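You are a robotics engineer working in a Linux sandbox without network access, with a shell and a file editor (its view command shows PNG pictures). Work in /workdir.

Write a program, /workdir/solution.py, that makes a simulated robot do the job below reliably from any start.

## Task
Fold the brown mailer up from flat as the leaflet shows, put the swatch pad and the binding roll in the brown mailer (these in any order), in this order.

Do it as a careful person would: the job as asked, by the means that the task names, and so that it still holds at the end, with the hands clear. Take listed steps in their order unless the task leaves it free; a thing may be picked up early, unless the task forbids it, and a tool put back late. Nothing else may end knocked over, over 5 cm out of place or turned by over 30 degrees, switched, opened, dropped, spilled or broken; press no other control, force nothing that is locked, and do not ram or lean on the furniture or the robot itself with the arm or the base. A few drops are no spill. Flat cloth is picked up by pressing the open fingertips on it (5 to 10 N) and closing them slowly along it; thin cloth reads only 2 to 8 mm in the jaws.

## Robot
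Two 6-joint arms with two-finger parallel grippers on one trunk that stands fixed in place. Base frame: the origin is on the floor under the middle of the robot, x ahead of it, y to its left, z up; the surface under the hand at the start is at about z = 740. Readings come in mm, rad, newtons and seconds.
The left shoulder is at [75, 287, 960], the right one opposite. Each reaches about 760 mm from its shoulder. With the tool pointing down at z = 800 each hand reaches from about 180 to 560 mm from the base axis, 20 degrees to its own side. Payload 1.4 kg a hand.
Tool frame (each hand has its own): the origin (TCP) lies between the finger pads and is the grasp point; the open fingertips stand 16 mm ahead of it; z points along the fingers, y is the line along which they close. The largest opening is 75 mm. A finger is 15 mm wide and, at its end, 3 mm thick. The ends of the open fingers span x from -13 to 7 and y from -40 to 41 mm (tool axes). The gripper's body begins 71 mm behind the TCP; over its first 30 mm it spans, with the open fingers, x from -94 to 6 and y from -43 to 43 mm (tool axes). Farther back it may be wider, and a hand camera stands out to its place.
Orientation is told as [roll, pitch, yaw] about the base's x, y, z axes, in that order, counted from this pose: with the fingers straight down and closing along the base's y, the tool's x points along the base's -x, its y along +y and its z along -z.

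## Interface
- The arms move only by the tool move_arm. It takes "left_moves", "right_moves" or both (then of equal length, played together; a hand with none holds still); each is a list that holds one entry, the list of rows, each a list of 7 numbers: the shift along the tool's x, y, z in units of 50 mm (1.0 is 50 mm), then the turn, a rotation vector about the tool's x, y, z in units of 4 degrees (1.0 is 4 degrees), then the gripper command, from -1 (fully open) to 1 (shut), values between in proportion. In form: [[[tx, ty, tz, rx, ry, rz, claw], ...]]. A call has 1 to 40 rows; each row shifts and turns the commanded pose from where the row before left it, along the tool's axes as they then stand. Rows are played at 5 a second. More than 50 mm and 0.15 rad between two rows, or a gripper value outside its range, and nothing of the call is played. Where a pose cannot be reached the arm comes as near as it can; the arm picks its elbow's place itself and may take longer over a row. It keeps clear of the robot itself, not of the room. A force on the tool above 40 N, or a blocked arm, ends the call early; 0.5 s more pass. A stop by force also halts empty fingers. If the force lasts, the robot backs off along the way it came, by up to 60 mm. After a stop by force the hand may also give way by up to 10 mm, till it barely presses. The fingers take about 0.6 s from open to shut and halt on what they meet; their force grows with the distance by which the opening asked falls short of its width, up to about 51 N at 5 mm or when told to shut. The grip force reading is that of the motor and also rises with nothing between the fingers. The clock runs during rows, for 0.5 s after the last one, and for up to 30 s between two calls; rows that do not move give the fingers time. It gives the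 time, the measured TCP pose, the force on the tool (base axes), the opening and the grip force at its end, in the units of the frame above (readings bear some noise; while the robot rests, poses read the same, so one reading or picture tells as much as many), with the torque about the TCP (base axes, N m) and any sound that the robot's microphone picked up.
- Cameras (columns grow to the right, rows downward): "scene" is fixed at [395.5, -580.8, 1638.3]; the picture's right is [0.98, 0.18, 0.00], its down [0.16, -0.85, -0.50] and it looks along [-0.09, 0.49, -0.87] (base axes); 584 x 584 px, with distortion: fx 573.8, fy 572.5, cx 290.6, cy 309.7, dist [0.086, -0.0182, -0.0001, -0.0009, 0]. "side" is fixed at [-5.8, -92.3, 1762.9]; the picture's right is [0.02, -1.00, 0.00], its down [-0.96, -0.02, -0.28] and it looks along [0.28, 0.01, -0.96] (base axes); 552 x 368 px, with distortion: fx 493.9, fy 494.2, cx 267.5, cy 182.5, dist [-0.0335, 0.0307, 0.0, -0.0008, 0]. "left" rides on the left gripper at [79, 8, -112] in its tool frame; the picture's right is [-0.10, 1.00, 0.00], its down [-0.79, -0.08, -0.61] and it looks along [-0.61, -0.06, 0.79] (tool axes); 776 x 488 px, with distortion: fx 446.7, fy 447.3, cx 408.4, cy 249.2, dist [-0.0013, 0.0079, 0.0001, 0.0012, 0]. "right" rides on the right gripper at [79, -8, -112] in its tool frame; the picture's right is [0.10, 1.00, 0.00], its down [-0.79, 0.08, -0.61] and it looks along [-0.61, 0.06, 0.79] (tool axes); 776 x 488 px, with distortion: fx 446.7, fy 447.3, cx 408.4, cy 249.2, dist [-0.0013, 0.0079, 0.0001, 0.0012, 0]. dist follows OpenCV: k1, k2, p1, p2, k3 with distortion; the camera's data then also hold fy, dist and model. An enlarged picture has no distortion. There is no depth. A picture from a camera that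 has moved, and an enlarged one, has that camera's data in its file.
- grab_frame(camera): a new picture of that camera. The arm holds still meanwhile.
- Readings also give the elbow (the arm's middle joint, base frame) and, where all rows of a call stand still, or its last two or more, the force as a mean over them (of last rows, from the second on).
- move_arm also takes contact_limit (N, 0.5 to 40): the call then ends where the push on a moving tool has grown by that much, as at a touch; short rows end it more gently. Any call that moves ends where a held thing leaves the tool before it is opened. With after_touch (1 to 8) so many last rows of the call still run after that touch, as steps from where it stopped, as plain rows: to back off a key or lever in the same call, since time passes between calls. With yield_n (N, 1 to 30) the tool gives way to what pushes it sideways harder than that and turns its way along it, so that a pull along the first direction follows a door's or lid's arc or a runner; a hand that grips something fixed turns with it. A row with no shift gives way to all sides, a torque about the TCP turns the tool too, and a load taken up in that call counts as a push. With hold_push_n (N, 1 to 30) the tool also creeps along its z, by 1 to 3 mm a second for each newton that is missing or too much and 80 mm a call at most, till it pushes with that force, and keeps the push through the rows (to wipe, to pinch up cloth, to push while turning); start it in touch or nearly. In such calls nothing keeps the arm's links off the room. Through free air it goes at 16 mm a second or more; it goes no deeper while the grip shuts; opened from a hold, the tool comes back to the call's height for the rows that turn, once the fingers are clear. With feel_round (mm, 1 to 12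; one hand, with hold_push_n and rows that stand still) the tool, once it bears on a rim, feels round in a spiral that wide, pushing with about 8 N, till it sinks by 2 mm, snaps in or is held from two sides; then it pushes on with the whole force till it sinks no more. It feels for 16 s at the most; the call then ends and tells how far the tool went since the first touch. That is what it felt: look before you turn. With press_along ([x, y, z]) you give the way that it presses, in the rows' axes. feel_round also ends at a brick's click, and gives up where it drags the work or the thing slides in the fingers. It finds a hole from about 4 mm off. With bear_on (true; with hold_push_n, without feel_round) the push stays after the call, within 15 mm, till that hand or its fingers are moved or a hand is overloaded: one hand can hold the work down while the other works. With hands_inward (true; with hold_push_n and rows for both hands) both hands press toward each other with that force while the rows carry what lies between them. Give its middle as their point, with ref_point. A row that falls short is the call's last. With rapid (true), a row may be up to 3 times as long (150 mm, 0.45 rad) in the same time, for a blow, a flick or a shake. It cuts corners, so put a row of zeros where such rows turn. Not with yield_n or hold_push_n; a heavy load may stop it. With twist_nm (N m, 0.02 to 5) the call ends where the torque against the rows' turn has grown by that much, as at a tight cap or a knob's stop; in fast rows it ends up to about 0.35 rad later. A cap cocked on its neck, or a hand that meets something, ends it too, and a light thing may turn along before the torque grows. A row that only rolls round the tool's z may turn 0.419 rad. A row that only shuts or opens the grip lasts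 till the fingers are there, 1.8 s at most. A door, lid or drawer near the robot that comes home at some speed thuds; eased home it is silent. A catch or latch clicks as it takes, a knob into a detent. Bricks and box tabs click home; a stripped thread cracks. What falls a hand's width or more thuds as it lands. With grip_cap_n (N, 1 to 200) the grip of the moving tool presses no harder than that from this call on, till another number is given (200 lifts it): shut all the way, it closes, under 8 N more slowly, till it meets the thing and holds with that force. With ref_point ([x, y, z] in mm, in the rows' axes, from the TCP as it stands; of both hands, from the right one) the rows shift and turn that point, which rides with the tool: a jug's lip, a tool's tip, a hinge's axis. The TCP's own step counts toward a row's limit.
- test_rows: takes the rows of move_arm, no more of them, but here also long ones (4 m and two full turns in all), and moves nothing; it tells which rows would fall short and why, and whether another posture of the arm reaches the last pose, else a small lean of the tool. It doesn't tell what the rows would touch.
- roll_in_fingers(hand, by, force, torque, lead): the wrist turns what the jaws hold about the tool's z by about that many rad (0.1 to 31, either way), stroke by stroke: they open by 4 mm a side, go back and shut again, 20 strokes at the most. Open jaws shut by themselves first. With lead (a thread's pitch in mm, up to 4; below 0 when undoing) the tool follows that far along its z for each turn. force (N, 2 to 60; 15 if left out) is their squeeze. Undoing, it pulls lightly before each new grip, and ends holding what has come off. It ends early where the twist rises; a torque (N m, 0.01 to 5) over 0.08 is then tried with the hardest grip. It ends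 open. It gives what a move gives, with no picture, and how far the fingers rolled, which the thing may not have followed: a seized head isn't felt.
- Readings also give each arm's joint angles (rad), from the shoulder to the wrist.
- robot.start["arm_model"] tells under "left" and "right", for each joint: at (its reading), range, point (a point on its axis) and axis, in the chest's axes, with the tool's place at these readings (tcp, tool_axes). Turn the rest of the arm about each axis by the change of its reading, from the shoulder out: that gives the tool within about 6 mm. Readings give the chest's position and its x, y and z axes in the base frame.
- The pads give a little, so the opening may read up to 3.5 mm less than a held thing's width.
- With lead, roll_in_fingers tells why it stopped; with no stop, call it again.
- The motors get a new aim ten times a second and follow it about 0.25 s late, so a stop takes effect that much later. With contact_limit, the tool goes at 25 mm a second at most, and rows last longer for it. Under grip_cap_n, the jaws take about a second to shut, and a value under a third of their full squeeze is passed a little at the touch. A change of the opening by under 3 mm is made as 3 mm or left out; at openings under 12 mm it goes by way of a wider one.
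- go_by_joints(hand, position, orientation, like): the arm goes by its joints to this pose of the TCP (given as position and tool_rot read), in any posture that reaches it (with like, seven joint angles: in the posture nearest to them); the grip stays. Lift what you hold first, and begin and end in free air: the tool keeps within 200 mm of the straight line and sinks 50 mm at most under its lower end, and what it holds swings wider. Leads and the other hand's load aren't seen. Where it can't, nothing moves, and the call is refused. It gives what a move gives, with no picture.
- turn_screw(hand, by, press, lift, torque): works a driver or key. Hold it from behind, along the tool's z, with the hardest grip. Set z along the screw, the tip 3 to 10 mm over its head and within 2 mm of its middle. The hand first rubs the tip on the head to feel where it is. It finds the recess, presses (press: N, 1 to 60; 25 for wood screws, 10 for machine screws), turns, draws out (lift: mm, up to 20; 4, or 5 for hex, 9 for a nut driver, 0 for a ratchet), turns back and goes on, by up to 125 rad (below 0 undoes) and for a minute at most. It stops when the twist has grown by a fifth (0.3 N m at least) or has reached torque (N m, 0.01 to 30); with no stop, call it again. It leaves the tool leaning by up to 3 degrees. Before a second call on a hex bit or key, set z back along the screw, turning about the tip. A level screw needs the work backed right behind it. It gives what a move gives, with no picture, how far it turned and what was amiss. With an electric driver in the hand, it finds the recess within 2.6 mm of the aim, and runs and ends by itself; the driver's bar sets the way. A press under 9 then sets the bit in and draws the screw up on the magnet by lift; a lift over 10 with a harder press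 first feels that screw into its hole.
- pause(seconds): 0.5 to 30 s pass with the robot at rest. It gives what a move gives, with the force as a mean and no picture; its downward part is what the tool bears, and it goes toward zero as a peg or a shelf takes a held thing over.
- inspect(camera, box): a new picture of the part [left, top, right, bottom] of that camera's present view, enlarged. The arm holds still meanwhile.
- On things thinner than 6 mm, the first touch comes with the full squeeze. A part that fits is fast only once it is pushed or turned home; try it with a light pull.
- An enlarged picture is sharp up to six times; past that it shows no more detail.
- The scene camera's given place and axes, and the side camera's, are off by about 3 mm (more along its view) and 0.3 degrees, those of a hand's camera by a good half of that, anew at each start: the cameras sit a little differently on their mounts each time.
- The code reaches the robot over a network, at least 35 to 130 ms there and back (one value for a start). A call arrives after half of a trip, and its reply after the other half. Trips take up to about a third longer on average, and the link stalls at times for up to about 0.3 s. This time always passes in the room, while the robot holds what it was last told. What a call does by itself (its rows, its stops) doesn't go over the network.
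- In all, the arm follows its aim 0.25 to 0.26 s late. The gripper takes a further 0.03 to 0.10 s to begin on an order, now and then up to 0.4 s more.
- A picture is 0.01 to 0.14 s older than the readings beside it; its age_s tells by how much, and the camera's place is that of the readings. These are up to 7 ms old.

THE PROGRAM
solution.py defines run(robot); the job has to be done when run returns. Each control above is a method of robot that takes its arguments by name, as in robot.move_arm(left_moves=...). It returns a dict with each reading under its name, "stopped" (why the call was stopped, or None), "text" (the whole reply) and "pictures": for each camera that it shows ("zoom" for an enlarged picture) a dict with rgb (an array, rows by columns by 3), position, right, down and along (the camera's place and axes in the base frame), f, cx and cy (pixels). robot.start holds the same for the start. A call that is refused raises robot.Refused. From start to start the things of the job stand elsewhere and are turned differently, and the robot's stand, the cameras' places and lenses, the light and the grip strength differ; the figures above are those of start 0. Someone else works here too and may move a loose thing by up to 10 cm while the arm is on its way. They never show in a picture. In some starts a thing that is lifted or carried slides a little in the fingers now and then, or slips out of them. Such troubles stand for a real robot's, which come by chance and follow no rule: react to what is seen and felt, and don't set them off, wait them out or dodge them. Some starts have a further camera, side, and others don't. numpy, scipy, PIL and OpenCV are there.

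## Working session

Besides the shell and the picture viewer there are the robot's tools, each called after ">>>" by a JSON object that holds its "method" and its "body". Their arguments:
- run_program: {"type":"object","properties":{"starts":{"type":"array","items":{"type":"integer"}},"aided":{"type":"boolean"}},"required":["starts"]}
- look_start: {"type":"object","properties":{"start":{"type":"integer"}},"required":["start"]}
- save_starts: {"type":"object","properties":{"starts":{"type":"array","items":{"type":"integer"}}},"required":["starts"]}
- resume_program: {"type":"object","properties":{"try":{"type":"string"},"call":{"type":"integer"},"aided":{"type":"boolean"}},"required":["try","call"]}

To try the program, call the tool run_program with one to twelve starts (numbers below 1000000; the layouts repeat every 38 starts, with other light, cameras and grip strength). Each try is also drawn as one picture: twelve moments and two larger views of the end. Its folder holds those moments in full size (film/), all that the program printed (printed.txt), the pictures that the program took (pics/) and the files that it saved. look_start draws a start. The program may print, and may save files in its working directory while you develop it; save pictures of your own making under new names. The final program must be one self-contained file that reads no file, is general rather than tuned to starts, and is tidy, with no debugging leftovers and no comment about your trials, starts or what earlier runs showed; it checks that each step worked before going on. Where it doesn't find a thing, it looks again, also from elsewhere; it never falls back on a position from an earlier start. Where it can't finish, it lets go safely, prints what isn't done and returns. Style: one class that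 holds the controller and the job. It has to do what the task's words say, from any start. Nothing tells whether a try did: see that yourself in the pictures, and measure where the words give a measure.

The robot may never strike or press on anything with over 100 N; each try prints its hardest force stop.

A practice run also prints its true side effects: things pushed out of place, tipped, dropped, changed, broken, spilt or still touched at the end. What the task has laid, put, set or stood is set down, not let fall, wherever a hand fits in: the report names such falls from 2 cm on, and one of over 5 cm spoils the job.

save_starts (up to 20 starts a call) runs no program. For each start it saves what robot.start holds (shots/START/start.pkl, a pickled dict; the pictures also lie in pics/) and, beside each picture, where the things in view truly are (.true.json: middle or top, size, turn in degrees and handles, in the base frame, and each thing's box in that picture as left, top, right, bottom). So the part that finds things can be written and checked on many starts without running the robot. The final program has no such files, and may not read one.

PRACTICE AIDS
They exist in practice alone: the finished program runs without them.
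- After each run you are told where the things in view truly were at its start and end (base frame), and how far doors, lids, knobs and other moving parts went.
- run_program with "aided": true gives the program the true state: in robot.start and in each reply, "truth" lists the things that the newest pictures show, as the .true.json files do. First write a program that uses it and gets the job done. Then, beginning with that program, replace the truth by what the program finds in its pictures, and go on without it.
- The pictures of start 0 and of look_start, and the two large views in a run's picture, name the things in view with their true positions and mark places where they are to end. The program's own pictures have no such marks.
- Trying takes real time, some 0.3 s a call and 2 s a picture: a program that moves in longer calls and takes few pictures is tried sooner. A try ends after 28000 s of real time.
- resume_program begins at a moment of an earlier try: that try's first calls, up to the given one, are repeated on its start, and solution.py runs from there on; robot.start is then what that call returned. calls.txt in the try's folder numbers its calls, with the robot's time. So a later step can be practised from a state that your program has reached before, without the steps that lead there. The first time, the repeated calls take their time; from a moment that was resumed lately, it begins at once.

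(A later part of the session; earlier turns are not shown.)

>>> {"method": "run_program", "body": {"starts": [709,701,742,763,784,805,827,848,869,890]}}

```text
start 709: the program ran to its end; ended at 1174 s after 707 calls; force stops 0; side effects: none; picture: runs/162_start709/film.png
truly, at the start (base frame, mm): brown mailer middle [410.0, 125.0, 741.0], turned -78.0 degrees; swatch pad middle [557.0, -105.0, 752.0], turned 164.0 degrees; brown mailer inside top [414.0, 126.0, 743.0], turned -78.0 degrees; binding roll middle [386.0, -208.0, 756.0], turned 56.0 degrees; brown mailer front wall middle [320.0, 105.0, 741.0], turned to 0.0 degrees (shut 90.0, open 0.0); brown mailer left front ear middle [293.0, 231.0, 741.0], turned to 0.0 degrees (shut 90.0, open 0.0); brown mailer left outer wall middle [382.0, 254.0, 741.0], turned to 0.0 degrees (shut 90.0, open 0.0); brown mailer right front ear middle [348.0, -20.0, 741.0], turned to -0.0 degrees (shut 90.0, open 0.0); brown mailer left wall top middle [375.0, 286.0, 741.0], turned to 0.0 degrees (shut 90.0, open 0.0); brown mailer right outer wall middle [439.0, -4.0, 741.0], turned to 0.0 degrees (shut 90.0, open 0.0); brown mailer back wall middle [501.0, 145.0, 741.0], turned to 0.0 degrees (shut 90.0, open 0.0); brown mailer left inner wall middle [368.0, 317.0, 741.0], turned to 0.0 degrees (shut 90.0, open 0.0); brown mailer right wall top middle [446.0, -36.0, 741.0], turned to 0.0 degrees (shut 90.0, open 0.0); brown mailer left back ear middle [472.0, 270.0, 741.0], turned to 0.0 degrees (shut 90.0, open 0.0); brown mailer right inner wall middle [452.0, -67.0, 741.0], turned to 0.0 degrees (shut 90.0, open 0.0); brown mailer right back ear middle [527.0, 19.0, 741.0], turned to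 0.0 degrees (shut 90.0, open 0.0)
truly, at the end (base frame, mm): brown mailer middle [449.0, 134.0, 741.0], turned -78.0 degrees; swatch pad middle [454.0, 101.0, 755.0], turned -168.0 degrees; brown mailer inside top [453.0, 134.0, 743.0], turned -78.0 degrees; binding roll middle [440.0, 177.0, 759.0], turned 141.0 degrees; brown mailer right lid wing middle [536.0, 36.0, 864.0], turned to 0.0 degrees (shut 90.0, open 0.0); brown mailer right wall top middle [469.0, 35.0, 799.0], turned to 93.1 degrees (shut 90.0, open 0.0); brown mailer right outer wall middle [470.0, 32.0, 771.0], turned to 89.5 degrees (shut 90.0, open 0.0); brown mailer right front ear middle [434.0, 28.0, 770.0], turned to 89.6 degrees (shut 90.0, open 0.0); brown mailer right inner wall middle [469.0, 39.0, 771.0], turned to 86.2 degrees (shut 90.0, open 0.0); brown mailer right back ear middle [504.0, 43.0, 770.0], turned to 89.6 degrees (shut 90.0, open 0.0); brown mailer lid middle [513.0, 147.0, 862.0], turned to 0.3 degrees (shut 90.0, open 0.0); brown mailer tuck flap middle [513.0, 147.0, 950.0], turned to -0.1 degrees (shut 90.0, open 0.0); brown mailer front wall middle [386.0, 121.0, 770.0], turned to 89.4 degrees (shut 90.0, open 0.0); brown mailer back wall middle [512.0, 147.0, 771.0], turned to 89.4 degrees (shut 90.0, open 0.0); brown mailer left lid wing middle [489.0, 258.0, 864.0], turned to 3.0 degrees (shut 90.0, open 0.0); brown mailer left wall top middle [429.0, 232.0, 799.0], turned to 90.7 degrees (shut 90.0, open 0.0)
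truly, parts that move: brown mailer front wall turns from 90 (shut) to 0 (open) degrees: 0 at the start, 0 to 149.4 on the way, 89.4 at the end; brown mailer left front ear turns from 90 (shut) to 0 (open) degrees: 0 at the start, -39.2 to 155 on the way, 89.6 at the end; brown mailer left outer wall turns from 90 (shut) to 0 (open) degrees: 0 at the start, 0 to 91.1 on the way, 89.5 at the end; brown mailer right front ear turns from 90 (shut) to 0 (open) degrees: -0 at the start, -39.2 to 153.7 on the way, 89.6 at the end; brown mailer left wall top turns from 90 (shut) to 0 (open) degrees: 0 at the start, 0 to 99.4 on the way, 90.7 at the end; brown mailer right outer wall turns from 90 (shut) to 0 (open) degrees: 0 at the start, 0 to 90.7 on the way, 89.5 at the end; brown mailer back wall turns from 90 (shut) to 0 (open) degrees: 0 at the start, -0.1 to 151.9 on the way, 89.4 at the end; brown mailer left inner wall turns from 90 (shut) to 0 (open) degrees: 0 at the start, -0.1 to 111.8 on the way, 88.6 at the end

start 701: the program ran to its end; ended at 1370 s after 831 calls; force stops 2, the hardest at 40 N; side effects: none; picture: runs/162_start701/film.png
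truly, at the start (base frame, mm): brown mailer middle [307.0, 242.0, 741.0], turned -98.0 degrees; swatch pad middle [428.0, 17.0, 752.0], turned 171.0 degrees; brown mailer inside top [311.0, 241.0, 743.0], turned -98.0 degrees; binding roll middle [340.0, -98.0, 756.0], turned -48.0 degrees; brown mailer front wall middle [215.0, 255.0, 741.0], turned to 0.0 degrees (shut 90.0, open 0.0); brown mailer back wall middle [399.0, 229.0, 741.0], turned to -0.0 degrees (shut 90.0, open 0.0); tray middle [389.0, -285.0, 767.0], turned -90.0 degrees; brown mailer left outer wall middle [325.0, 373.0, 741.0], turned to 0.0 degrees (shut 90.0, open 0.0); brown mailer left front ear middle [234.0, 382.0, 741.0], turned to -0.0 degrees (shut 90.0, open 0.0); brown mailer left wall top middle [330.0, 405.0, 741.0], turned to 0.0 degrees (shut 90.0, open 0.0); brown mailer left back ear middle [416.0, 356.0, 741.0], turned to 0.0 degrees (shut 90.0, open 0.0); brown mailer right outer wall middle [288.0, 110.0, 741.0], turned to 0.0 degrees (shut 90.0, open 0.0); brown mailer right front ear middle [198.0, 127.0, 741.0], turned to -0.0 degrees (shut 90.0, open 0.0); brown mailer right back ear middle [380.0, 102.0, 741.0], turned to 0.0 degrees (shut 90.0, open 0.0); brown mailer left inner wall middle [334.0, 436.0, 741.0], turned to 0.0 degrees (shut 90.0, open 0.0); brown mailer right wall top middle [284.0, 78.0, 741.0], turned to 0.0 degrees (shut 90.0, open 0.0)
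truly, at the end (base frame, mm): brown mailer middle [433.0, 123.0, 741.0], turned -83.0 degrees; swatch pad middle [435.0, 92.0, 755.0], turned -175.0 degrees; brown mailer inside top [437.0, 123.0, 743.0], turned -83.0 degrees; binding roll middle [428.0, 168.0, 759.0], turned 21.0 degrees; brown mailer right lid wing middle [514.0, 18.0, 864.0], turned to -4.0 degrees (shut 90.0, open 0.0); brown mailer right wall top middle [445.0, 23.0, 799.0], turned to 90.5 degrees (shut 90.0, open 0.0); brown mailer right outer wall middle [445.0, 20.0, 771.0], turned to 89.5 degrees (shut 90.0, open 0.0); brown mailer right front ear middle [409.0, 19.0, 770.0], turned to 89.6 degrees (shut 90.0, open 0.0); brown mailer right inner wall middle [444.0, 27.0, 771.0], turned to 88.8 degrees (shut 90.0, open 0.0); brown mailer right back ear middle [480.0, 28.0, 769.0], turned to 89.6 degrees (shut 90.0, open 0.0); brown mailer lid middle [499.0, 131.0, 862.0], turned to -1.4 degrees (shut 90.0, open 0.0); brown mailer tuck flap middle [501.0, 131.0, 950.0], turned to -0.0 degrees (shut 90.0, open 0.0); brown mailer front wall middle [369.0, 115.0, 770.0], turned to 89.3 degrees (shut 90.0, open 0.0); brown mailer back wall middle [497.0, 130.0, 771.0], turned to 89.6 degrees (shut 90.0, open 0.0); brown mailer left lid wing middle [483.0, 243.0, 864.0], turned to 6.6 degrees (shut 90.0, open 0.0); brown mailer left wall top middle [421.0, 222.0, 799.0], turned to 93.0 degrees (shut 90.0, open 0.0)
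truly, parts that move: brown mailer front wall turns from 90 (shut) to 0 (open) degrees: 0 at the start, 0 to 142.8 on the way, 89.3 at the end; brown mailer back wall turns from 90 (shut) to 0 (open) degrees: -0 at the start, -0.1 to 157.6 on the way, 89.6 at the end; brown mailer left outer wall turns from 90 (shut) to 0 (open) degrees: 0 at the start, 0 to 93.9 on the way, 89.5 at the end; brown mailer left front ear turns from 90 (shut) to 0 (open) degrees: -0 at the start, -18.1 to 162 on the way, 89.6 at the end; brown mailer left wall top turns from 90 (shut) to 0 (open) degrees: 0 at the start, -0.5 to 94.8 on the way, 93 at the end; brown mailer left back ear turns from 90 (shut) to 0 (open) degrees: 0 at the start, -68.1 to 153.1 on the way, 89.6 at the end; brown mailer right outer wall turns from 90 (shut) to 0 (open) degrees: 0 at the start, -0.1 to 90.7 on the way, 89.5 at the end; brown mailer right front ear turns from 90 (shut) to 0 (open) degrees: -0 at the start, -18.1 to 151.7 on the way, 89.6 at the end

start 742: the program ran to its end; ended at 1383 s after 842 calls; force stops 2, the hardest at 40 N; side effects: none; picture: runs/162_start742/film.png
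truly, at the start (base frame, mm): brown mailer middle [426.0, 260.0, 741.0], turned -70.0 degrees; swatch pad middle [574.0, -34.0, 752.0], turned 54.0 degrees; brown mailer inside top [430.0, 261.0, 743.0], turned -70.0 degrees; binding roll middle [428.0, -23.0, 756.0], turned -144.0 degrees; brown mailer front wall middle [339.0, 228.0, 741.0], turned to 0.0 degrees (shut 90.0, open 0.0); brown mailer left front ear middle [296.0, 349.0, 741.0], turned to -0.0 degrees (shut 90.0, open 0.0); brown mailer left outer wall middle [381.0, 384.0, 741.0], turned to 0.0 degrees (shut 90.0, open 0.0); brown mailer left wall top middle [370.0, 415.0, 741.0], turned to 0.0 degrees (shut 90.0, open 0.0); brown mailer left inner wall middle [359.0, 445.0, 741.0], turned to 0.0 degrees (shut 90.0, open 0.0); brown mailer right front ear middle [383.0, 108.0, 741.0], turned to -0.0 degrees (shut 90.0, open 0.0); brown mailer back wall middle [514.0, 291.0, 741.0], turned to -0.0 degrees (shut 90.0, open 0.0); brown mailer left back ear middle [469.0, 412.0, 741.0], turned to 0.0 degrees (shut 90.0, open 0.0); brown mailer right outer wall middle [471.0, 135.0, 741.0], turned to 0.0 degrees (shut 90.0, open 0.0); brown mailer right wall top middle [482.0, 105.0, 741.0], turned to 0.0 degrees (shut 90.0, open 0.0); brown mailer right back ear middle [556.0, 170.0, 741.0], turned to 0.0 degrees (shut 90.0, open 0.0); brown mailer right inner wall middle [493.0, 75.0, 741.0], turned to 0.0 degrees (shut 90.0, open 0.0)
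truly, at the end (base frame, mm): brown mailer middle [445.0, 150.0, 741.0], turned -78.0 degrees; swatch pad middle [448.0, 117.0, 755.0], turned 12.0 degrees; brown mailer inside top [449.0, 151.0, 743.0], turned -78.0 degrees; binding roll middle [434.0, 193.0, 759.0], turned 16.0 degrees; brown mailer right lid wing middle [535.0, 53.0, 864.0], turned to -0.7 degrees (shut 90.0, open 0.0); brown mailer right wall top middle [467.0, 52.0, 800.0], turned to 89.7 degrees (shut 90.0, open 0.0); brown mailer right outer wall middle [467.0, 49.0, 771.0], turned to 89.5 degrees (shut 90.0, open 0.0); brown mailer right front ear middle [432.0, 44.0, 770.0], turned to 89.6 degrees (shut 90.0, open 0.0); brown mailer right inner wall middle [466.0, 56.0, 771.0], turned to 89.6 degrees (shut 90.0, open 0.0); brown mailer right back ear middle [501.0, 60.0, 769.0], turned to 89.6 degrees (shut 90.0, open 0.0); brown mailer lid middle [510.0, 164.0, 862.0], turned to -2.0 degrees (shut 90.0, open 0.0); brown mailer tuck flap middle [514.0, 165.0, 950.0], turned to -0.0 degrees (shut 90.0, open 0.0); brown mailer front wall middle [382.0, 136.0, 770.0], turned to 89.5 degrees (shut 90.0, open 0.0); brown mailer back wall middle [508.0, 164.0, 771.0], turned to 89.7 degrees (shut 90.0, open 0.0); tray middle [489.0, -235.0, 767.0], turned -90.0 degrees; brown mailer left lid wing middle [485.0, 275.0, 864.0], turned to 1.9 degrees (shut 90.0, open 0.0)
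truly, parts that move: brown mailer front wall turns from 90 (shut) to 0 (open) degrees: 0 at the start, -0.1 to 142.8 on the way, 89.5 at the end; brown mailer left front ear turns from 90 (shut) to 0 (open) degrees: -0 at the start, -18.5 to 158.3 on the way, 89.6 at the end; brown mailer left outer wall turns from 90 (shut) to 0 (open) degrees: 0 at the start, 0 to 91.3 on the way, 89.6 at the end; brown mailer left wall top turns from 90 (shut) to 0 (open) degrees: 0 at the start, 0 to 99.1 on the way, 81.5 at the end; brown mailer left inner wall turns from 90 (shut) to 0 (open) degrees: 0 at the start, -0.1 to 111 on the way, 97.7 at the end; brown mailer right front ear turns from 90 (shut) to 0 (open) degrees: -0 at the start, -18.5 to 154.8 on the way, 89.6 at the end; brown mailer back wall turns from 90 (shut) to 0 (open) degrees: -0 at the start, -0.1 to 155.8 on the way, 89.7 at the end; brown mailer left back ear turns from 90 (shut) to 0 (open) degrees: 0 at the start, -62 to 154.7 on the way, 89.6 at the end

start 763: the program ran to its end; ended at 1332 s after 837 calls; force stops 0; side effects: none; picture: runs/162_start763/film.png
truly, at the start (base frame, mm): brown mailer middle [420.0, 154.0, 741.0], turned -78.0 degrees; swatch pad middle [478.0, -136.0, 752.0], turned 47.0 degrees; brown mailer inside top [423.0, 155.0, 743.0], turned -78.0 degrees; binding roll middle [319.0, -153.0, 756.0], turned -172.0 degrees; brown mailer front wall middle [329.0, 135.0, 741.0], turned to 0.0 degrees (shut 90.0, open 0.0); brown mailer left front ear middle [303.0, 260.0, 741.0], turned to -0.0 degrees (shut 90.0, open 0.0); brown mailer left outer wall middle [392.0, 284.0, 741.0], turned to 0.0 degrees (shut 90.0, open 0.0); brown mailer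 back wall middle [511.0, 174.0, 741.0], turned to -0.0 degrees (shut 90.0, open 0.0); brown mailer right front ear middle [357.0, 9.0, 741.0], turned to -0.0 degrees (shut 90.0, open 0.0); brown mailer left wall top middle [385.0, 315.0, 741.0], turned to 0.0 degrees (shut 90.0, open 0.0); brown mailer right outer wall middle [447.0, 25.0, 741.0], turned to 0.0 degrees (shut 90.0, open 0.0); brown mailer left back ear middle [482.0, 299.0, 741.0], turned to 0.0 degrees (shut 90.0, open 0.0); brown mailer left inner wall middle [378.0, 346.0, 741.0], turned to 0.0 degrees (shut 90.0, open 0.0); brown mailer right wall top middle [454.0, -7.0, 741.0], turned to 0.0 degrees (shut 90.0, open 0.0); brown mailer right back ear middle [536.0, 48.0, 741.0], turned to 0.0 degrees (shut 90.0, open 0.0); brown mailer right inner wall middle [461.0, -38.0, 741.0], turned to 0.0 degrees (shut 90.0, open 0.0)
truly, at the end (base frame, mm): brown mailer middle [435.0, 118.0, 741.0], turned -81.0 degrees; swatch pad middle [440.0, 78.0, 755.0], turned 9.0 degrees; brown mailer inside top [439.0, 119.0, 743.0], turned -81.0 degrees; binding roll middle [426.0, 161.0, 759.0], turned -87.0 degrees; brown mailer right lid wing middle [518.0, 17.0, 864.0], turned to 0.0 degrees (shut 90.0, open 0.0); brown mailer right wall top middle [451.0, 20.0, 799.0], turned to 92.5 degrees (shut 90.0, open 0.0); brown mailer right outer wall middle [452.0, 16.0, 771.0], turned to 89.5 degrees (shut 90.0, open 0.0); brown mailer right front ear middle [416.0, 14.0, 770.0], turned to 89.6 degrees (shut 90.0, open 0.0); brown mailer right inner wall middle [450.0, 23.0, 771.0], turned to 86.8 degrees (shut 90.0, open 0.0); brown mailer right back ear middle [486.0, 25.0, 769.0], turned to 89.6 degrees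 (shut 90.0, open 0.0); brown mailer lid middle [500.0, 129.0, 862.0], turned to -0.6 degrees (shut 90.0, open 0.0); brown mailer tuck flap middle [501.0, 129.0, 950.0], turned to -0.0 degrees (shut 90.0, open 0.0); brown mailer front wall middle [372.0, 108.0, 770.0], turned to 89.3 degrees (shut 90.0, open 0.0); brown mailer back wall middle [498.0, 129.0, 771.0], turned to 89.6 degrees (shut 90.0, open 0.0); brown mailer left lid wing middle [480.0, 241.0, 864.0], turned to 3.8 degrees (shut 90.0, open 0.0); brown mailer left wall top middle [419.0, 217.0, 799.0], turned to 92.0 degrees (shut 90.0, open 0.0)
truly, parts that move: brown mailer front wall turns from 90 (shut) to 0 (open) degrees: 0 at the start, 0 to 148.5 on the way, 89.3 at the end; brown mailer left front ear turns from 90 (shut) to 0 (open) degrees: -0 at the start, -35.2 to 154.7 on the way, 89.6 at the end; brown mailer left outer wall turns from 90 (shut) to 0 (open) degrees: 0 at the start, 0 to 92.6 on the way, 89.5 at the end; brown mailer back wall turns from 90 (shut) to 0 (open) degrees: -0 at the start, -0.1 to 153 on the way, 89.6 at the end; brown mailer right front ear turns from 90 (shut) to 0 (open) degrees: -0 at the start, -35.2 to 149.5 on the way, 89.6 at the end; brown mailer left wall top turns from 90 (shut) to 0 (open) degrees: 0 at the start, -0.2 to 98 on the way, 92 at the end; brown mailer right outer wall turns from 90 (shut) to 0 (open) degrees: 0 at the start, 0 to 90.6 on the way, 89.5 at the end; brown mailer left back ear turns from 90 (shut) to 0 (open) degrees: 0 at the start, -52.6 to 159.5 on the way, 89.6 at the end

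start 784: the program ran to its end; ended at 1389 s after 855 calls; force stops 0; side effects: none; picture: runs/162_start784/film.png
truly, at the start (base frame, mm): brown mailer middle [385.0, 244.0, 741.0], turned -108.0 degrees; swatch pad middle [462.0, -73.0, 752.0], turned -173.0 degrees; brown mailer inside top [389.0, 243.0, 743.0], turned -108.0 degrees; binding roll middle [313.0, -58.0, 756.0], turned -50.0 degrees; tray middle [439.0, -285.0, 767.0], turned -90.0 degrees; brown mailer front wall middle [297.0, 272.0, 741.0], turned to 0.0 degrees (shut 90.0, open 0.0); green tag middle [605.0, -470.0, 780.0], turned -90.0 degrees; brown mailer right front ear middle [259.0, 150.0, 741.0], turned to -0.0 degrees (shut 90.0, open 0.0); cloth middle [430.0, -629.0, 741.0], its own corners [[295.0, -442.0, 741.0], [296.0, -802.0, 742.0], [556.0, -811.0, 741.0], [556.0, -451.0, 741.0]], 100% lying open; brown mailer left front ear middle [337.0, 395.0, 741.0], turned to -0.0 degrees (shut 90.0, open 0.0); brown mailer right outer wall middle [345.0, 118.0, 741.0], turned to 0.0 degrees (shut 90.0, open 0.0); brown mailer left outer wall middle [425.0, 371.0, 741.0], turned to 0.0 degrees (shut 90.0, open 0.0); brown mailer right wall top middle [336.0, 87.0, 741.0], turned to 0.0 degrees (shut 90.0, open 0.0); brown mailer back wall middle [474.0, 216.0, 741.0], turned to -0.0 degrees (shut 90.0, open 0.0); brown mailer left wall top middle [435.0, 402.0, 741.0], turned to 0.0 degrees (shut 90.0, open 0.0); brown mailer right inner wall middle [326.0, 57.0, 741.0], turned to 0.0 degrees (shut 90.0, open 0.0)
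truly, at the end (base frame, mm): brown mailer middle [429.0, 140.0, 741.0], turned -83.0 degrees; swatch pad middle [436.0, 108.0, 755.0], turned -175.0 degrees; brown mailer inside top [433.0, 140.0, 743.0], turned -83.0 degrees; binding roll middle [427.0, 185.0, 759.0], turned -74.0 degrees; brown mailer right lid wing middle [507.0, 35.0, 864.0], turned to 0.1 degrees (shut 90.0, open 0.0); brown mailer right wall top middle [441.0, 40.0, 800.0], turned to 85.7 degrees (shut 90.0, open 0.0); brown mailer right outer wall middle [442.0, 37.0, 771.0], turned to 89.5 degrees (shut 90.0, open 0.0); brown mailer right front ear middle [406.0, 36.0, 770.0], turned to 89.6 degrees (shut 90.0, open 0.0); brown mailer right inner wall middle [441.0, 44.0, 771.0], turned to 93.6 degrees (shut 90.0, open 0.0); brown mailer right back ear middle [477.0, 45.0, 769.0], turned to 89.6 degrees (shut 90.0, open 0.0); brown mailer lid middle [494.0, 147.0, 862.0], turned to -0.1 degrees (shut 90.0, open 0.0); brown mailer tuck flap middle [495.0, 148.0, 950.0], turned to -0.2 degrees (shut 90.0, open 0.0); brown mailer front wall middle [366.0, 132.0, 770.0], turned to 89.4 degrees (shut 90.0, open 0.0); brown mailer back wall middle [493.0, 147.0, 771.0], turned to 89.6 degrees (shut 90.0, open 0.0); brown mailer left lid wing middle [479.0, 260.0, 864.0], turned to 4.4 degrees (shut 90.0, open 0.0); brown mailer left wall top middle [418.0, 239.0, 799.0], turned to 92.4 degrees (shut 90.0, open 0.0)
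truly, parts that move: brown mailer front wall turns from 90 (shut) to 0 (open) degrees: 0 at the start, -0.7 to 146.6 on the way, 89.4 at the end; brown mailer right front ear turns from 90 (shut) to 0 (open) degrees: -0 at the start, -27.9 to 155.8 on the way, 89.6 at the end; brown mailer left front ear turns from 90 (shut) to 0 (open) degrees: -0 at the start, -27.9 to 155.4 on the way, 89.6 at the end; brown mailer right outer wall turns from 90 (shut) to 0 (open) degrees: 0 at the start, 0 to 90.8 on the way, 89.5 at the end; brown mailer left outer wall turns from 90 (shut) to 0 (open) degrees: 0 at the start, 0 to 91 on the way, 89.5 at the end; brown mailer right wall top turns from 90 (shut) to 0 (open) degrees: 0 at the start, 0 to 99.6 on the way, 85.7 at the end; brown mailer back wall turns from 90 (shut) to 0 (open) degrees: -0 at the start, -0.2 to 152.4 on the way, 89.6 at the end; brown mailer left wall top turns from 90 (shut) to 0 (open) degrees: 0 at the start, 0 to 99.4 on the way, 92.4 at the end

start 805: the program ran to its end; ended at 1313 s after 810 calls; force stops 0; side effects: none; picture: runs/162_start805/film.png
truly, at the start (base frame, mm): brown mailer middle [434.0, 243.0, 741.0], turned -45.0 degrees; swatch pad middle [412.0, -35.0, 752.0], turned -41.0 degrees; brown mailer inside top [437.0, 246.0, 743.0], turned -45.0 degrees; binding roll middle [292.0, -22.0, 756.0], turned -62.0 degrees; brown mailer left front ear middle [278.0, 268.0, 741.0], turned to -0.0 degrees (shut 90.0, open 0.0); brown mailer left outer wall middle [340.0, 336.0, 741.0], turned to 0.0 degrees (shut 90.0, open 0.0); brown mailer left wall top middle [317.0, 359.0, 741.0], turned to 0.0 degrees (shut 90.0, open 0.0); brown mailer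 left inner wall middle [294.0, 381.0, 741.0], turned to 0.0 degrees (shut 90.0, open 0.0); brown mailer front wall middle [369.0, 177.0, 741.0], turned to 0.0 degrees (shut 90.0, open 0.0); tray middle [389.0, -235.0, 767.0], turned -90.0 degrees; brown mailer left back ear middle [408.0, 398.0, 741.0], turned to 0.0 degrees (shut 90.0, open 0.0); cloth middle [380.0, -579.0, 741.0], its own corners [[245.0, -392.0, 741.0], [246.0, -752.0, 742.0], [506.0, -761.0, 741.0], [506.0, -401.0, 741.0]], 100% lying open; green tag middle [555.0, -420.0, 780.0], turned -90.0 degrees; brown mailer back wall middle [500.0, 309.0, 741.0], turned to -0.0 degrees (shut 90.0, open 0.0); brown mailer right front ear middle [461.0, 87.0, 741.0], turned to -0.0 degrees (shut 90.0, open 0.0); brown mailer left lid wing middle [485.0, 455.0, 741.0], turned to 0.0 degrees (shut 90.0, open 0.0)
truly, at the end (base frame, mm): brown mailer middle [441.0, 148.0, 741.0], turned -67.0 degrees; swatch pad middle [455.0, 118.0, 755.0], turned 24.0 degrees; brown mailer inside top [445.0, 149.0, 743.0], turned -67.0 degrees; binding roll middle [418.0, 185.0, 759.0], turned -77.0 degrees; brown mailer right wall top middle [481.0, 55.0, 800.0], turned to 88.3 degrees (shut 90.0, open 0.0); brown mailer right lid wing middle [546.0, 68.0, 864.0], turned to -0.8 degrees (shut 90.0, open 0.0); brown mailer right front ear middle [448.0, 41.0, 769.0], turned to 89.6 degrees (shut 90.0, open 0.0); brown mailer right outer wall middle [482.0, 52.0, 771.0], turned to 89.5 degrees (shut 90.0, open 0.0); brown mailer right inner wall middle [479.0, 59.0, 771.0], turned to 91.0 degrees (shut 90.0, open 0.0); brown mailer right back ear middle [513.0, 69.0, 769.0], turned to 89.6 degrees (shut 90.0, open 0.0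); brown mailer front wall middle [382.0, 123.0, 770.0], turned to 89.8 degrees (shut 90.0, open 0.0); brown mailer lid middle [501.0, 173.0, 862.0], turned to -0.1 degrees (shut 90.0, open 0.0); tray middle [389.0, -235.0, 767.0], turned -90.0 degrees; brown mailer tuck flap middle [502.0, 173.0, 950.0], turned to -0.0 degrees (shut 90.0, open 0.0); leaflet middle [699.0, -124.0, 873.0], turned -90.0 degrees; brown mailer left lid wing middle [455.0, 276.0, 864.0], turned to 6.4 degrees (shut 90.0, open 0.0)
truly, parts that move: brown mailer left front ear turns from 90 (shut) to 0 (open) degrees: -0 at the start, -25.6 to 159.6 on the way, 89.6 at the end; brown mailer left outer wall turns from 90 (shut) to 0 (open) degrees: 0 at the start, 0 to 91.1 on the way, 89.5 at the end; brown mailer left wall top turns from 90 (shut) to 0 (open) degrees: 0 at the start, 0 to 99.3 on the way, 92.2 at the end; brown mailer left inner wall turns from 90 (shut) to 0 (open) degrees: 0 at the start, -0.1 to 110.9 on the way, 87 at the end; brown mailer front wall turns from 90 (shut) to 0 (open) degrees: 0 at the start, 0 to 145.4 on the way, 89.8 at the end; brown mailer left back ear turns from 90 (shut) to 0 (open) degrees: 0 at the start, -63 to 155 on the way, 89.6 at the end; brown mailer back wall turns from 90 (shut) to 0 (open) degrees: -0 at the start, -0.1 to 156.1 on the way, 89.7 at the end; brown mailer right front ear turns from 90 (shut) to 0 (open) degrees: -0 at the start, -25.6 to 150.7 on the way, 89.6 at the end

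start 827: the program ran to its end; ended at 1372 s after 831 calls; force stops 1, the hardest at 40 N; side effects: none; picture: runs/162_start827/film.png
truly, at the start (base frame, mm): brown mailer middle [265.0, 85.0, 741.0], turned -103.0 degrees; swatch pad middle [379.0, -179.0, 752.0], turned 152.0 degrees; brown mailer inside top [269.0, 84.0, 743.0], turned -103.0 degrees; binding roll middle [239.0, -208.0, 756.0], turned 40.0 degrees; brown mailer front wall middle [175.0, 106.0, 741.0], turned to 0.0 degrees (shut 90.0, open 0.0); brown mailer back wall middle [356.0, 63.0, 741.0], turned to -0.0 degrees (shut 90.0, open 0.0); brown mailer right back ear middle [325.0, -61.0, 741.0], turned to 0.0 degrees (shut 90.0, open 0.0); brown mailer right lid wing middle [420.0, -69.0, 741.0], turned to 0.0 degrees (shut 90.0, open 0.0); brown mailer right outer wall middle [235.0, -44.0, 741.0], turned to 0.0 degrees (shut 90.0, open 0.0); brown mailer right inner wall middle [220.0, -107.0, 741.0], turned to 0.0 degrees (shut 90.0, open 0.0); brown mailer right wall top middle [227.0, -76.0, 741.0], turned to 0.0 degrees (shut 90.0, open 0.0); brown mailer left outer wall middle [296.0, 214.0, 741.0], turned to 0.0 degrees (shut 90.0, open 0.0); brown mailer right front ear middle [146.0, -19.0, 741.0], turned to -0.0 degrees (shut 90.0, open 0.0); brown mailer left front ear middle [205.0, 231.0, 741.0], turned to -0.0 degrees (shut 90.0, open 0.0); brown mailer left back ear middle [384.0, 189.0, 741.0], turned to 0.0 degrees (shut 90.0, open 0.0); brown mailer left wall top middle [303.0, 245.0, 741.0], turned to 0.0 degrees (shut 90.0, open 0.0)
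truly, at the end (base frame, mm): brown mailer middle [420.0, 83.0, 741.0], turned -84.0 degrees; swatch pad middle [428.0, 59.0, 755.0], turned -174.0 degrees; brown mailer inside top [424.0, 84.0, 743.0], turned -84.0 degrees; binding roll middle [406.0, 134.0, 759.0], turned 33.0 degrees; brown mailer right lid wing middle [498.0, -22.0, 864.0], turned to -0.8 degrees (shut 90.0, open 0.0); brown mailer right wall top middle [431.0, -16.0, 800.0], turned to 89.0 degrees (shut 90.0, open 0.0); brown mailer right outer wall middle [432.0, -20.0, 771.0], turned to 89.5 degrees (shut 90.0, open 0.0); brown mailer right inner wall middle [431.0, -12.0, 771.0], turned to 90.2 degrees (shut 90.0, open 0.0); brown mailer right back ear middle [467.0, -12.0, 770.0], turned to 89.6 degrees (shut 90.0, open 0.0); brown mailer tuck flap middle [487.0, 91.0, 950.0], turned to -0.2 degrees (shut 90.0, open 0.0); brown mailer lid middle [485.0, 91.0, 862.0], turned to -0.4 degrees (shut 90.0, open 0.0); brown mailer front wall middle [356.0, 76.0, 770.0], turned to 89.3 degrees (shut 90.0, open 0.0); brown mailer left lid wing middle [472.0, 203.0, 864.0], turned to 1.9 degrees (shut 90.0, open 0.0); brown mailer back wall middle [484.0, 91.0, 771.0], turned to 89.4 degrees (shut 90.0, open 0.0); brown mailer left wall top middle [409.0, 183.0, 800.0], turned to 89.8 degrees (shut 90.0, open 0.0); brown mailer left front ear middle [373.0, 179.0, 770.0], turned to 89.6 degrees (shut 90.0, open 0.0)
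truly, parts that move: brown mailer front wall turns from 90 (shut) to 0 (open) degrees: 0 at the start, 0 to 149.8 on the way, 89.3 at the end; brown mailer back wall turns from 90 (shut) to 0 (open) degrees: -0 at the start, -0.1 to 154.2 on the way, 89.4 at the end; brown mailer right back ear turns from 90 (shut) to 0 (open) degrees: 0 at the start, -56.8 to 152.3 on the way, 89.6 at the end; brown mailer right lid wing turns from 90 (shut) to 0 (open) degrees: 0 at the start, -1 to 0.1 on the way, -0.8 at the end; brown mailer right outer wall turns from 90 (shut) to 0 (open) degrees: 0 at the start, 0 to 91 on the way, 89.5 at the end; brown mailer right inner wall turns from 90 (shut) to 0 (open) degrees: 0 at the start, -0.6 to 108.3 on the way, 90.2 at the end; brown mailer right wall top turns from 90 (shut) to 0 (open) degrees: 0 at the start, -0.7 to 98.8 on the way, 89 at the end; brown mailer left outer wall turns from 90 (shut) to 0 (open) degrees: 0 at the start, 0 to 91 on the way, 89.5 at the end

start 848: the program ran to its end; ended at 1505 s after 912 calls; force stops 0; side effects: none; picture: runs/162_start848/film.png
truly, at the start (base frame, mm): brown mailer middle [407.0, 208.0, 741.0], turned -99.0 degrees; swatch pad middle [334.0, -90.0, 752.0], turned -18.0 degrees; brown mailer inside top [411.0, 207.0, 743.0], turned -99.0 degrees; binding roll middle [503.0, -10.0, 756.0], turned -69.0 degrees; brown mailer front wall middle [315.0, 221.0, 741.0], turned to 0.0 degrees (shut 90.0, open 0.0); green tag middle [555.0, -470.0, 780.0], turned -90.0 degrees; tray middle [389.0, -285.0, 767.0], turned -90.0 degrees; brown mailer left front ear middle [335.0, 348.0, 741.0], turned to -0.0 degrees (shut 90.0, open 0.0); brown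 mailer right front ear middle [297.0, 94.0, 741.0], turned to -0.0 degrees (shut 90.0, open 0.0); cloth middle [380.0, -629.0, 741.0], its own corners [[245.0, -442.0, 741.0], [246.0, -802.0, 742.0], [506.0, -811.0, 741.0], [505.0, -451.0, 741.0]], 100% lying open; brown mailer left outer wall middle [426.0, 339.0, 741.0], turned to 0.0 degrees (shut 90.0, open 0.0); brown mailer right outer wall middle [387.0, 77.0, 741.0], turned to 0.0 degrees (shut 90.0, open 0.0); red tag middle [615.0, -470.0, 780.0], turned -90.0 degrees; brown mailer back wall middle [499.0, 194.0, 741.0], turned to -0.0 degrees (shut 90.0, open 0.0); brown mailer left wall top middle [431.0, 371.0, 741.0], turned to 0.0 degrees (shut 90.0, open 0.0); brown mailer right wall top middle [382.0, 45.0, 741.0], turned to 0.0 degrees (shut 90.0, open 0.0)
truly, at the end (base frame, mm): brown mailer middle [445.0, 145.0, 741.0], turned -83.0 degrees; swatch pad middle [451.0, 112.0, 755.0], turned 8.0 degrees; brown mailer inside top [449.0, 145.0, 743.0], turned -83.0 degrees; binding roll middle [436.0, 186.0, 759.0], turned 54.0 degrees; brown mailer right lid wing middle [526.0, 41.0, 864.0], turned to -0.7 degrees (shut 90.0, open 0.0); brown mailer right wall top middle [458.0, 45.0, 800.0], turned to 89.1 degrees (shut 90.0, open 0.0); brown mailer right outer wall middle [458.0, 42.0, 771.0], turned to 89.5 degrees (shut 90.0, open 0.0); brown mailer right front ear middle [422.0, 41.0, 770.0], turned to 89.6 degrees (shut 90.0, open 0.0); brown mailer right inner wall middle [457.0, 49.0, 771.0], turned to 90.2 degrees (shut 90.0, open 0.0); brown mailer right back ear middle [493.0, 50.0, 769.0], turned to 89.6 degrees (shut 90.0, open 0.0); brown mailer lid middle [511.0, 153.0, 862.0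], turned to -1.9 degrees (shut 90.0, open 0.0); brown mailer tuck flap middle [515.0, 154.0, 950.0], turned to -0.0 degrees (shut 90.0, open 0.0); brown mailer front wall middle [381.0, 136.0, 770.0], turned to 89.1 degrees (shut 90.0, open 0.0); brown mailer back wall middle [509.0, 153.0, 771.0], turned to 89.5 degrees (shut 90.0, open 0.0); brown mailer left lid wing middle [496.0, 266.0, 864.0], turned to 2.0 degrees (shut 90.0, open 0.0); brown mailer left wall top middle [432.0, 244.0, 799.0], turned to 92.3 degrees (shut 90.0, open 0.0)
truly, parts that move: brown mailer front wall turns from 90 (shut) to 0 (open) degrees: 0 at the start, 0 to 144 on the way, 89.1 at the end; brown mailer left front ear turns from 90 (shut) to 0 (open) degrees: -0 at the start, -21.7 to 159.2 on the way, 89.6 at the end; brown mailer right front ear turns from 90 (shut) to 0 (open) degrees: -0 at the start, -21.7 to 149.5 on the way, 89.6 at the end; brown mailer left outer wall turns from 90 (shut) to 0 (open) degrees: 0 at the start, 0 to 91.2 on the way, 89.5 at the end; brown mailer right outer wall turns from 90 (shut) to 0 (open) degrees: 0 at the start, 0 to 90.6 on the way, 89.5 at the end; brown mailer back wall turns from 90 (shut) to 0 (open) degrees: -0 at the start, -0.1 to 154.8 on the way, 89.5 at the end; brown mailer left wall top turns from 90 (shut) to 0 (open) degrees: 0 at the start, 0 to 99.2 on the way, 92.3 at the end; brown mailer right wall top turns from 90 (shut) to 0 (open) degrees: 0 at the start, 0 to 100.1 on the way, 89.1 at the end

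start 869: the program ran to its end; ended at 1315 s after 815 calls; force stops 1, the hardest at 40 N; side effects: none; picture: runs/162_start869/film.png
truly, at the start (base frame, mm): brown mailer middle [336.0, 229.0, 741.0], turned -64.0 degrees; swatch pad middle [467.0, -79.0, 752.0], turned -155.0 degrees; brown mailer inside top [340.0, 231.0, 743.0], turned -64.0 degrees; binding roll middle [314.0, -44.0, 756.0], turned -115.0 degrees; brown mailer left outer wall middle [278.0, 348.0, 741.0], turned to 0.0 degrees (shut 90.0, open 0.0); tray middle [389.0, -285.0, 767.0], turned -90.0 degrees; brown mailer left back ear middle [362.0, 385.0, 741.0], turned to 0.0 degrees (shut 90.0, open 0.0); brown mailer left wall top middle [264.0, 377.0, 741.0], turned to 0.0 degrees (shut 90.0, open 0.0); brown mailer back wall middle [420.0, 270.0, 741.0], turned to -0.0 degrees (shut 90.0, open 0.0); brown mailer left inner wall middle [250.0, 406.0, 741.0], turned to 0.0 degrees (shut 90.0, open 0.0); brown mailer left front ear middle [197.0, 304.0, 741.0], turned to -0.0 degrees (shut 90.0, open 0.0); brown mailer front wall middle [253.0, 188.0, 741.0], turned to 0.0 degrees (shut 90.0, open 0.0); brown mailer left lid wing middle [454.0, 413.0, 741.0], turned to 0.0 degrees (shut 90.0, open 0.0); brown mailer lid middle [502.0, 310.0, 741.0], turned to 0.0 degrees (shut 90.0, open 0.0); green tag middle [555.0, -470.0, 780.0], turned -90.0 degrees; brown mailer right outer wall middle [394.0, 110.0, 741.0], turned to 0.0 degrees (shut 90.0, open 0.0)
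truly, at the end (base frame, mm): brown mailer middle [439.0, 138.0, 741.0], turned -75.0 degrees; swatch pad middle [442.0, 105.0, 755.0], turned -166.0 degrees; brown mailer inside top [443.0, 139.0, 743.0], turned -75.0 degrees; binding roll middle [427.0, 178.0, 759.0], turned -28.0 degrees; brown mailer right wall top middle [465.0, 41.0, 800.0], turned to 87.9 degrees (shut 90.0, open 0.0); brown mailer right lid wing middle [534.0, 45.0, 864.0], turned to -0.7 degrees (shut 90.0, open 0.0); brown mailer right front ear middle [430.0, 32.0, 770.0], turned to 89.6 degrees (shut 90.0, open 0.0); brown mailer right outer wall middle [466.0, 38.0, 771.0], turned to 89.5 degrees (shut 90.0, open 0.0); brown mailer right inner wall middle [464.0, 45.0, 771.0], turned to 91.4 degrees (shut 90.0, open 0.0); brown mailer right back ear middle [499.0, 50.0, 769.0], turned to 89.6 degrees (shut 90.0, open 0.0); brown mailer lid middle [505.0, 155.0, 862.0], turned to -2.7 degrees (shut 90.0, open 0.0); brown mailer front wall middle [377.0, 121.0, 770.0], turned to 89.4 degrees (shut 90.0, open 0.0); brown mailer tuck flap middle [509.0, 156.0, 950.0], turned to -0.0 degrees (shut 90.0, open 0.0); brown mailer back wall middle [501.0, 154.0, 771.0], turned to 89.6 degrees (shut 90.0, open 0.0); brown mailer left lid wing middle [474.0, 264.0, 864.0], turned to 4.2 degrees (shut 90.0, open 0.0); leaflet middle [656.0, -199.0, 873.0], turned -90.0 degrees
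truly, parts that move: brown mailer left outer wall turns from 90 (shut) to 0 (open) degrees: 0 at the start, 0 to 91.1 on the way, 89.5 at the end; brown mailer left back ear turns from 90 (shut) to 0 (open) degrees: 0 at the start, -60 to 157 on the way, 89.6 at the end; brown mailer left wall top turns from 90 (shut) to 0 (open) degrees: 0 at the start, 0 to 99.2 on the way, 92.2 at the end; brown mailer back wall turns from 90 (shut) to 0 (open) degrees: -0 at the start, -0.1 to 155.2 on the way, 89.6 at the end; brown mailer left inner wall turns from 90 (shut) to 0 (open) degrees: 0 at the start, 0 to 110.6 on the way, 87.1 at the end; brown mailer left front ear turns from 90 (shut) to 0 (open) degrees: -0 at the start, -30.2 to 156.4 on the way, 89.6 at the end; brown mailer front wall turns from 90 (shut) to 0 (open) degrees: 0 at the start, 0 to 147.4 on the way, 89.4 at the end; brown mailer left lid wing turns from 90 (shut) to 0 (open) degrees: 0 at the start, -0.1 to 8.9 on the way, 4.2 at the end

start 890: the program ran to its end; ended at 1340 s after 811 calls; force stops 0; side effects: none; picture: runs/162_start890/film.png
truly, at the start (base frame, mm): brown mailer middle [325.0, 179.0, 741.0], turned -97.0 degrees; swatch pad middle [448.0, -40.0, 752.0], turned 0.0 degrees; brown mailer inside top [329.0, 178.0, 743.0], turned -97.0 degrees; binding roll middle [338.0, -111.0, 756.0], turned -30.0 degrees; brown mailer left outer wall middle [341.0, 310.0, 741.0], turned to 0.0 degrees (shut 90.0, open 0.0); brown mailer left wall top middle [345.0, 343.0, 741.0], turned to 0.0 degrees (shut 90.0, open 0.0); brown mailer left back ear middle [432.0, 295.0, 741.0], turned to 0.0 degrees (shut 90.0, open 0.0); brown mailer left inner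 wall middle [349.0, 374.0, 741.0], turned to 0.0 degrees (shut 90.0, open 0.0); brown mailer left front ear middle [250.0, 318.0, 741.0], turned to -0.0 degrees (shut 90.0, open 0.0); brown mailer back wall middle [418.0, 168.0, 741.0], turned to -0.0 degrees (shut 90.0, open 0.0); brown mailer front wall middle [233.0, 190.0, 741.0], turned to 0.0 degrees (shut 90.0, open 0.0); tray middle [389.0, -285.0, 767.0], turned -90.0 degrees; brown mailer left lid wing middle [524.0, 269.0, 741.0], turned to 0.0 degrees (shut 90.0, open 0.0); brown mailer lid middle [508.0, 156.0, 741.0], turned to -0.0 degrees (shut 90.0, open 0.0); cloth middle [380.0, -629.0, 741.0], its own corners [[245.0, -442.0, 741.0], [246.0, -802.0, 742.0], [506.0, -811.0, 741.0], [506.0, -451.0, 741.0]], 100% lying open; green tag middle [555.0, -470.0, 780.0], turned -90.0 degrees
truly, at the end (base frame, mm): brown mailer middle [435.0, 112.0, 741.0], turned -83.0 degrees; swatch pad middle [436.0, 77.0, 755.0], turned 6.0 degrees; brown mailer inside top [439.0, 112.0, 743.0], turned -83.0 degrees; binding roll middle [425.0, 146.0, 759.0], turned 54.0 degrees; brown mailer right lid wing middle [515.0, 7.0, 864.0], turned to -7.5 degrees (shut 90.0, open 0.0); brown mailer right wall top middle [447.0, 12.0, 799.0], turned to 92.4 degrees (shut 90.0, open 0.0); brown mailer right outer wall middle [447.0, 9.0, 771.0], turned to 89.5 degrees (shut 90.0, open 0.0); brown mailer right front ear middle [411.0, 8.0, 770.0], turned to 89.6 degrees (shut 90.0, open 0.0); brown mailer right inner wall middle [446.0, 16.0, 771.0], turned to 86.9 degrees (shut 90.0, open 0.0); brown mailer right back ear middle [482.0, 16.0, 769.0], turned to 89.6 degrees (shut 90.0, open 0.0); brown mailer lid middle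 [499.0, 119.0, 862.0], turned to 0.0 degrees (shut 90.0, open 0.0); brown mailer tuck flap middle [500.0, 119.0, 950.0], turned to -0.0 degrees (shut 90.0, open 0.0); brown mailer front wall middle [372.0, 104.0, 770.0], turned to 89.4 degrees (shut 90.0, open 0.0); brown mailer back wall middle [499.0, 119.0, 771.0], turned to 89.7 degrees (shut 90.0, open 0.0); brown mailer left lid wing middle [486.0, 232.0, 864.0], turned to 1.0 degrees (shut 90.0, open 0.0); brown mailer left wall top middle [424.0, 211.0, 800.0], turned to 86.0 degrees (shut 90.0, open 0.0)
truly, parts that move: brown mailer left outer wall turns from 90 (shut) to 0 (open) degrees: 0 at the start, -3 to 91.1 on the way, 89.5 at the end; brown mailer left wall top turns from 90 (shut) to 0 (open) degrees: 0 at the start, -0.1 to 99.5 on the way, 86 at the end; brown mailer left back ear turns from 90 (shut) to 0 (open) degrees: 0 at the start, -67.7 to 151.7 on the way, 89.6 at the end; brown mailer left inner wall turns from 90 (shut) to 0 (open) degrees: 0 at the start, -0.3 to 106.9 on the way, 93.3 at the end; brown mailer left front ear turns from 90 (shut) to 0 (open) degrees: -0 at the start, -36 to 162 on the way, 89.6 at the end; brown mailer back wall turns from 90 (shut) to 0 (open) degrees: -0 at the start, -0.1 to 157.5 on the way, 89.7 at the end; brown mailer front wall turns from 90 (shut) to 0 (open) degrees: 0 at the start, 0 to 148.7 on the way, 89.4 at the end; brown mailer left lid wing turns from 90 (shut) to 0 (open) degrees: 0 at the start, -0.7 to 13.9 on the way, 1 at the end
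```

```bash
cd /workdir; cmp solution.py runs/162_start709/solution.py && echo "same as run"; wc -c runs/162_start*/printed.txt | tail -1; python3 - <<'E'
import cv2,glob,numpy as np
fs=sorted(glob.glob('runs/162_start*/film.png'));im=[]
for f in fs:
    a=cv2.resize(cv2.imread(f)[600:,640:],(480,300));cv2.putText(a,f[14:17],(5,25),0,.9,(255,255,255),2);im.append(a)
im+=[im[0]*0]*2
cv2.imwrite('/tmp/ends.png',np.vstack([np.hstack(im[i:i+3]) for i in range(0,12,3)]))
E
```

```text
same as run
0 total
```

View /tmp/ends.png

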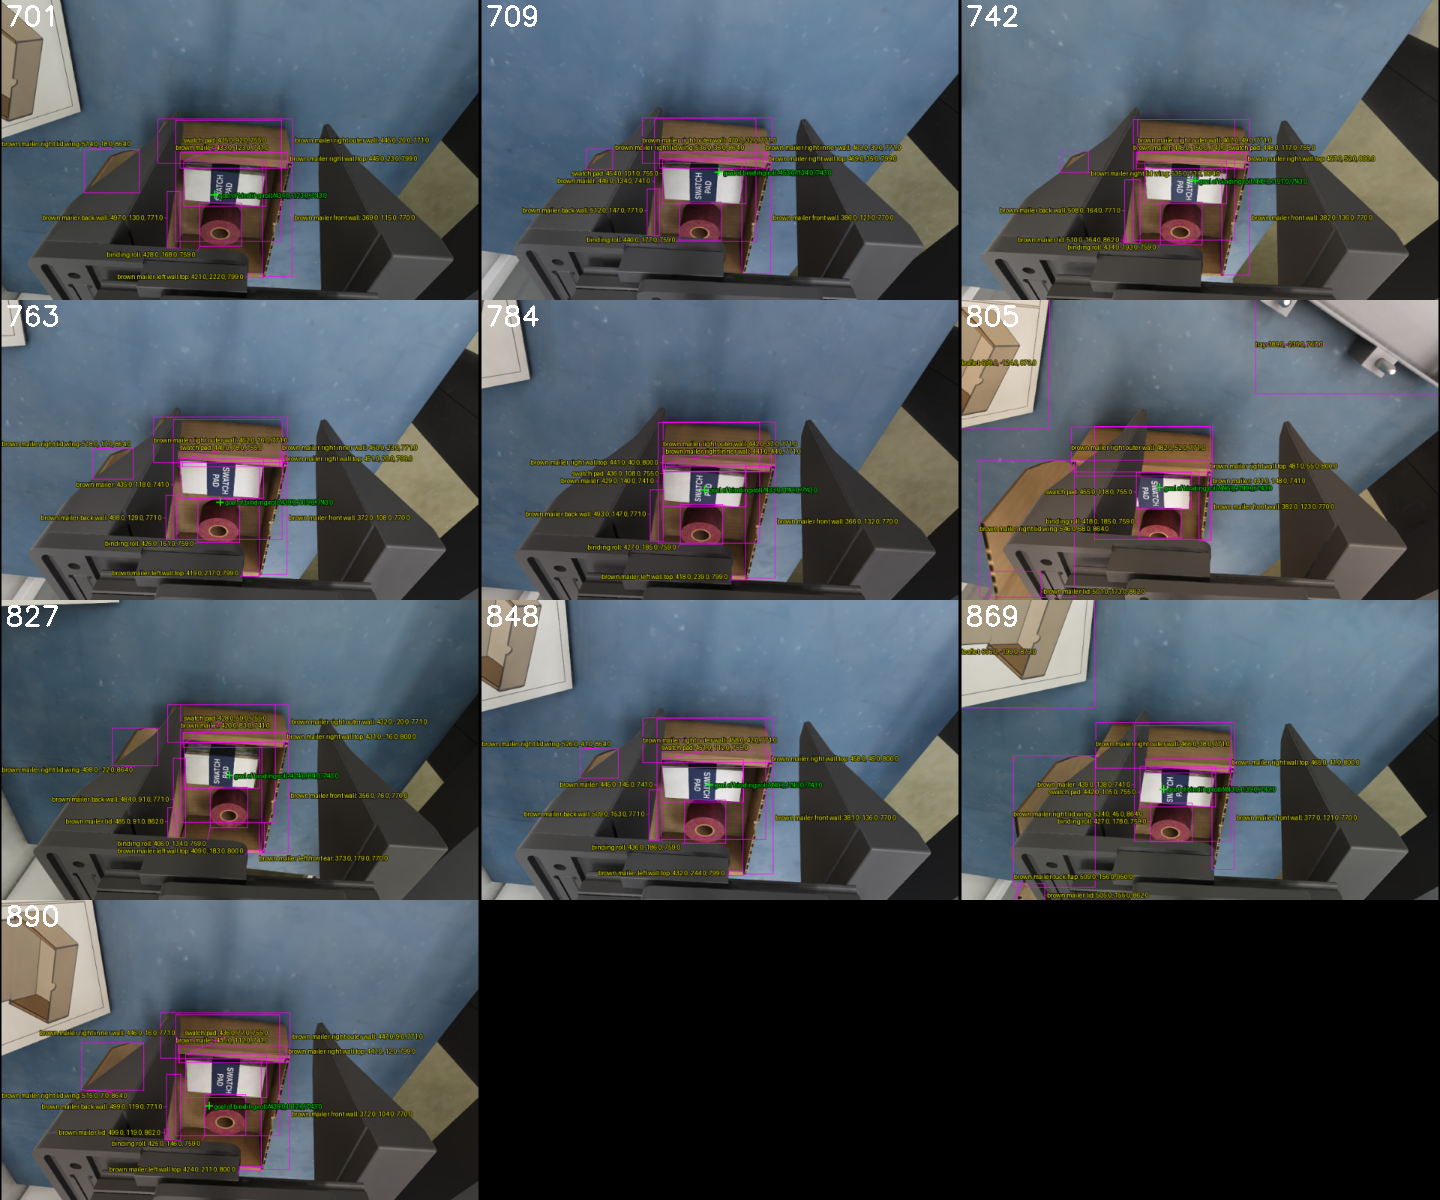

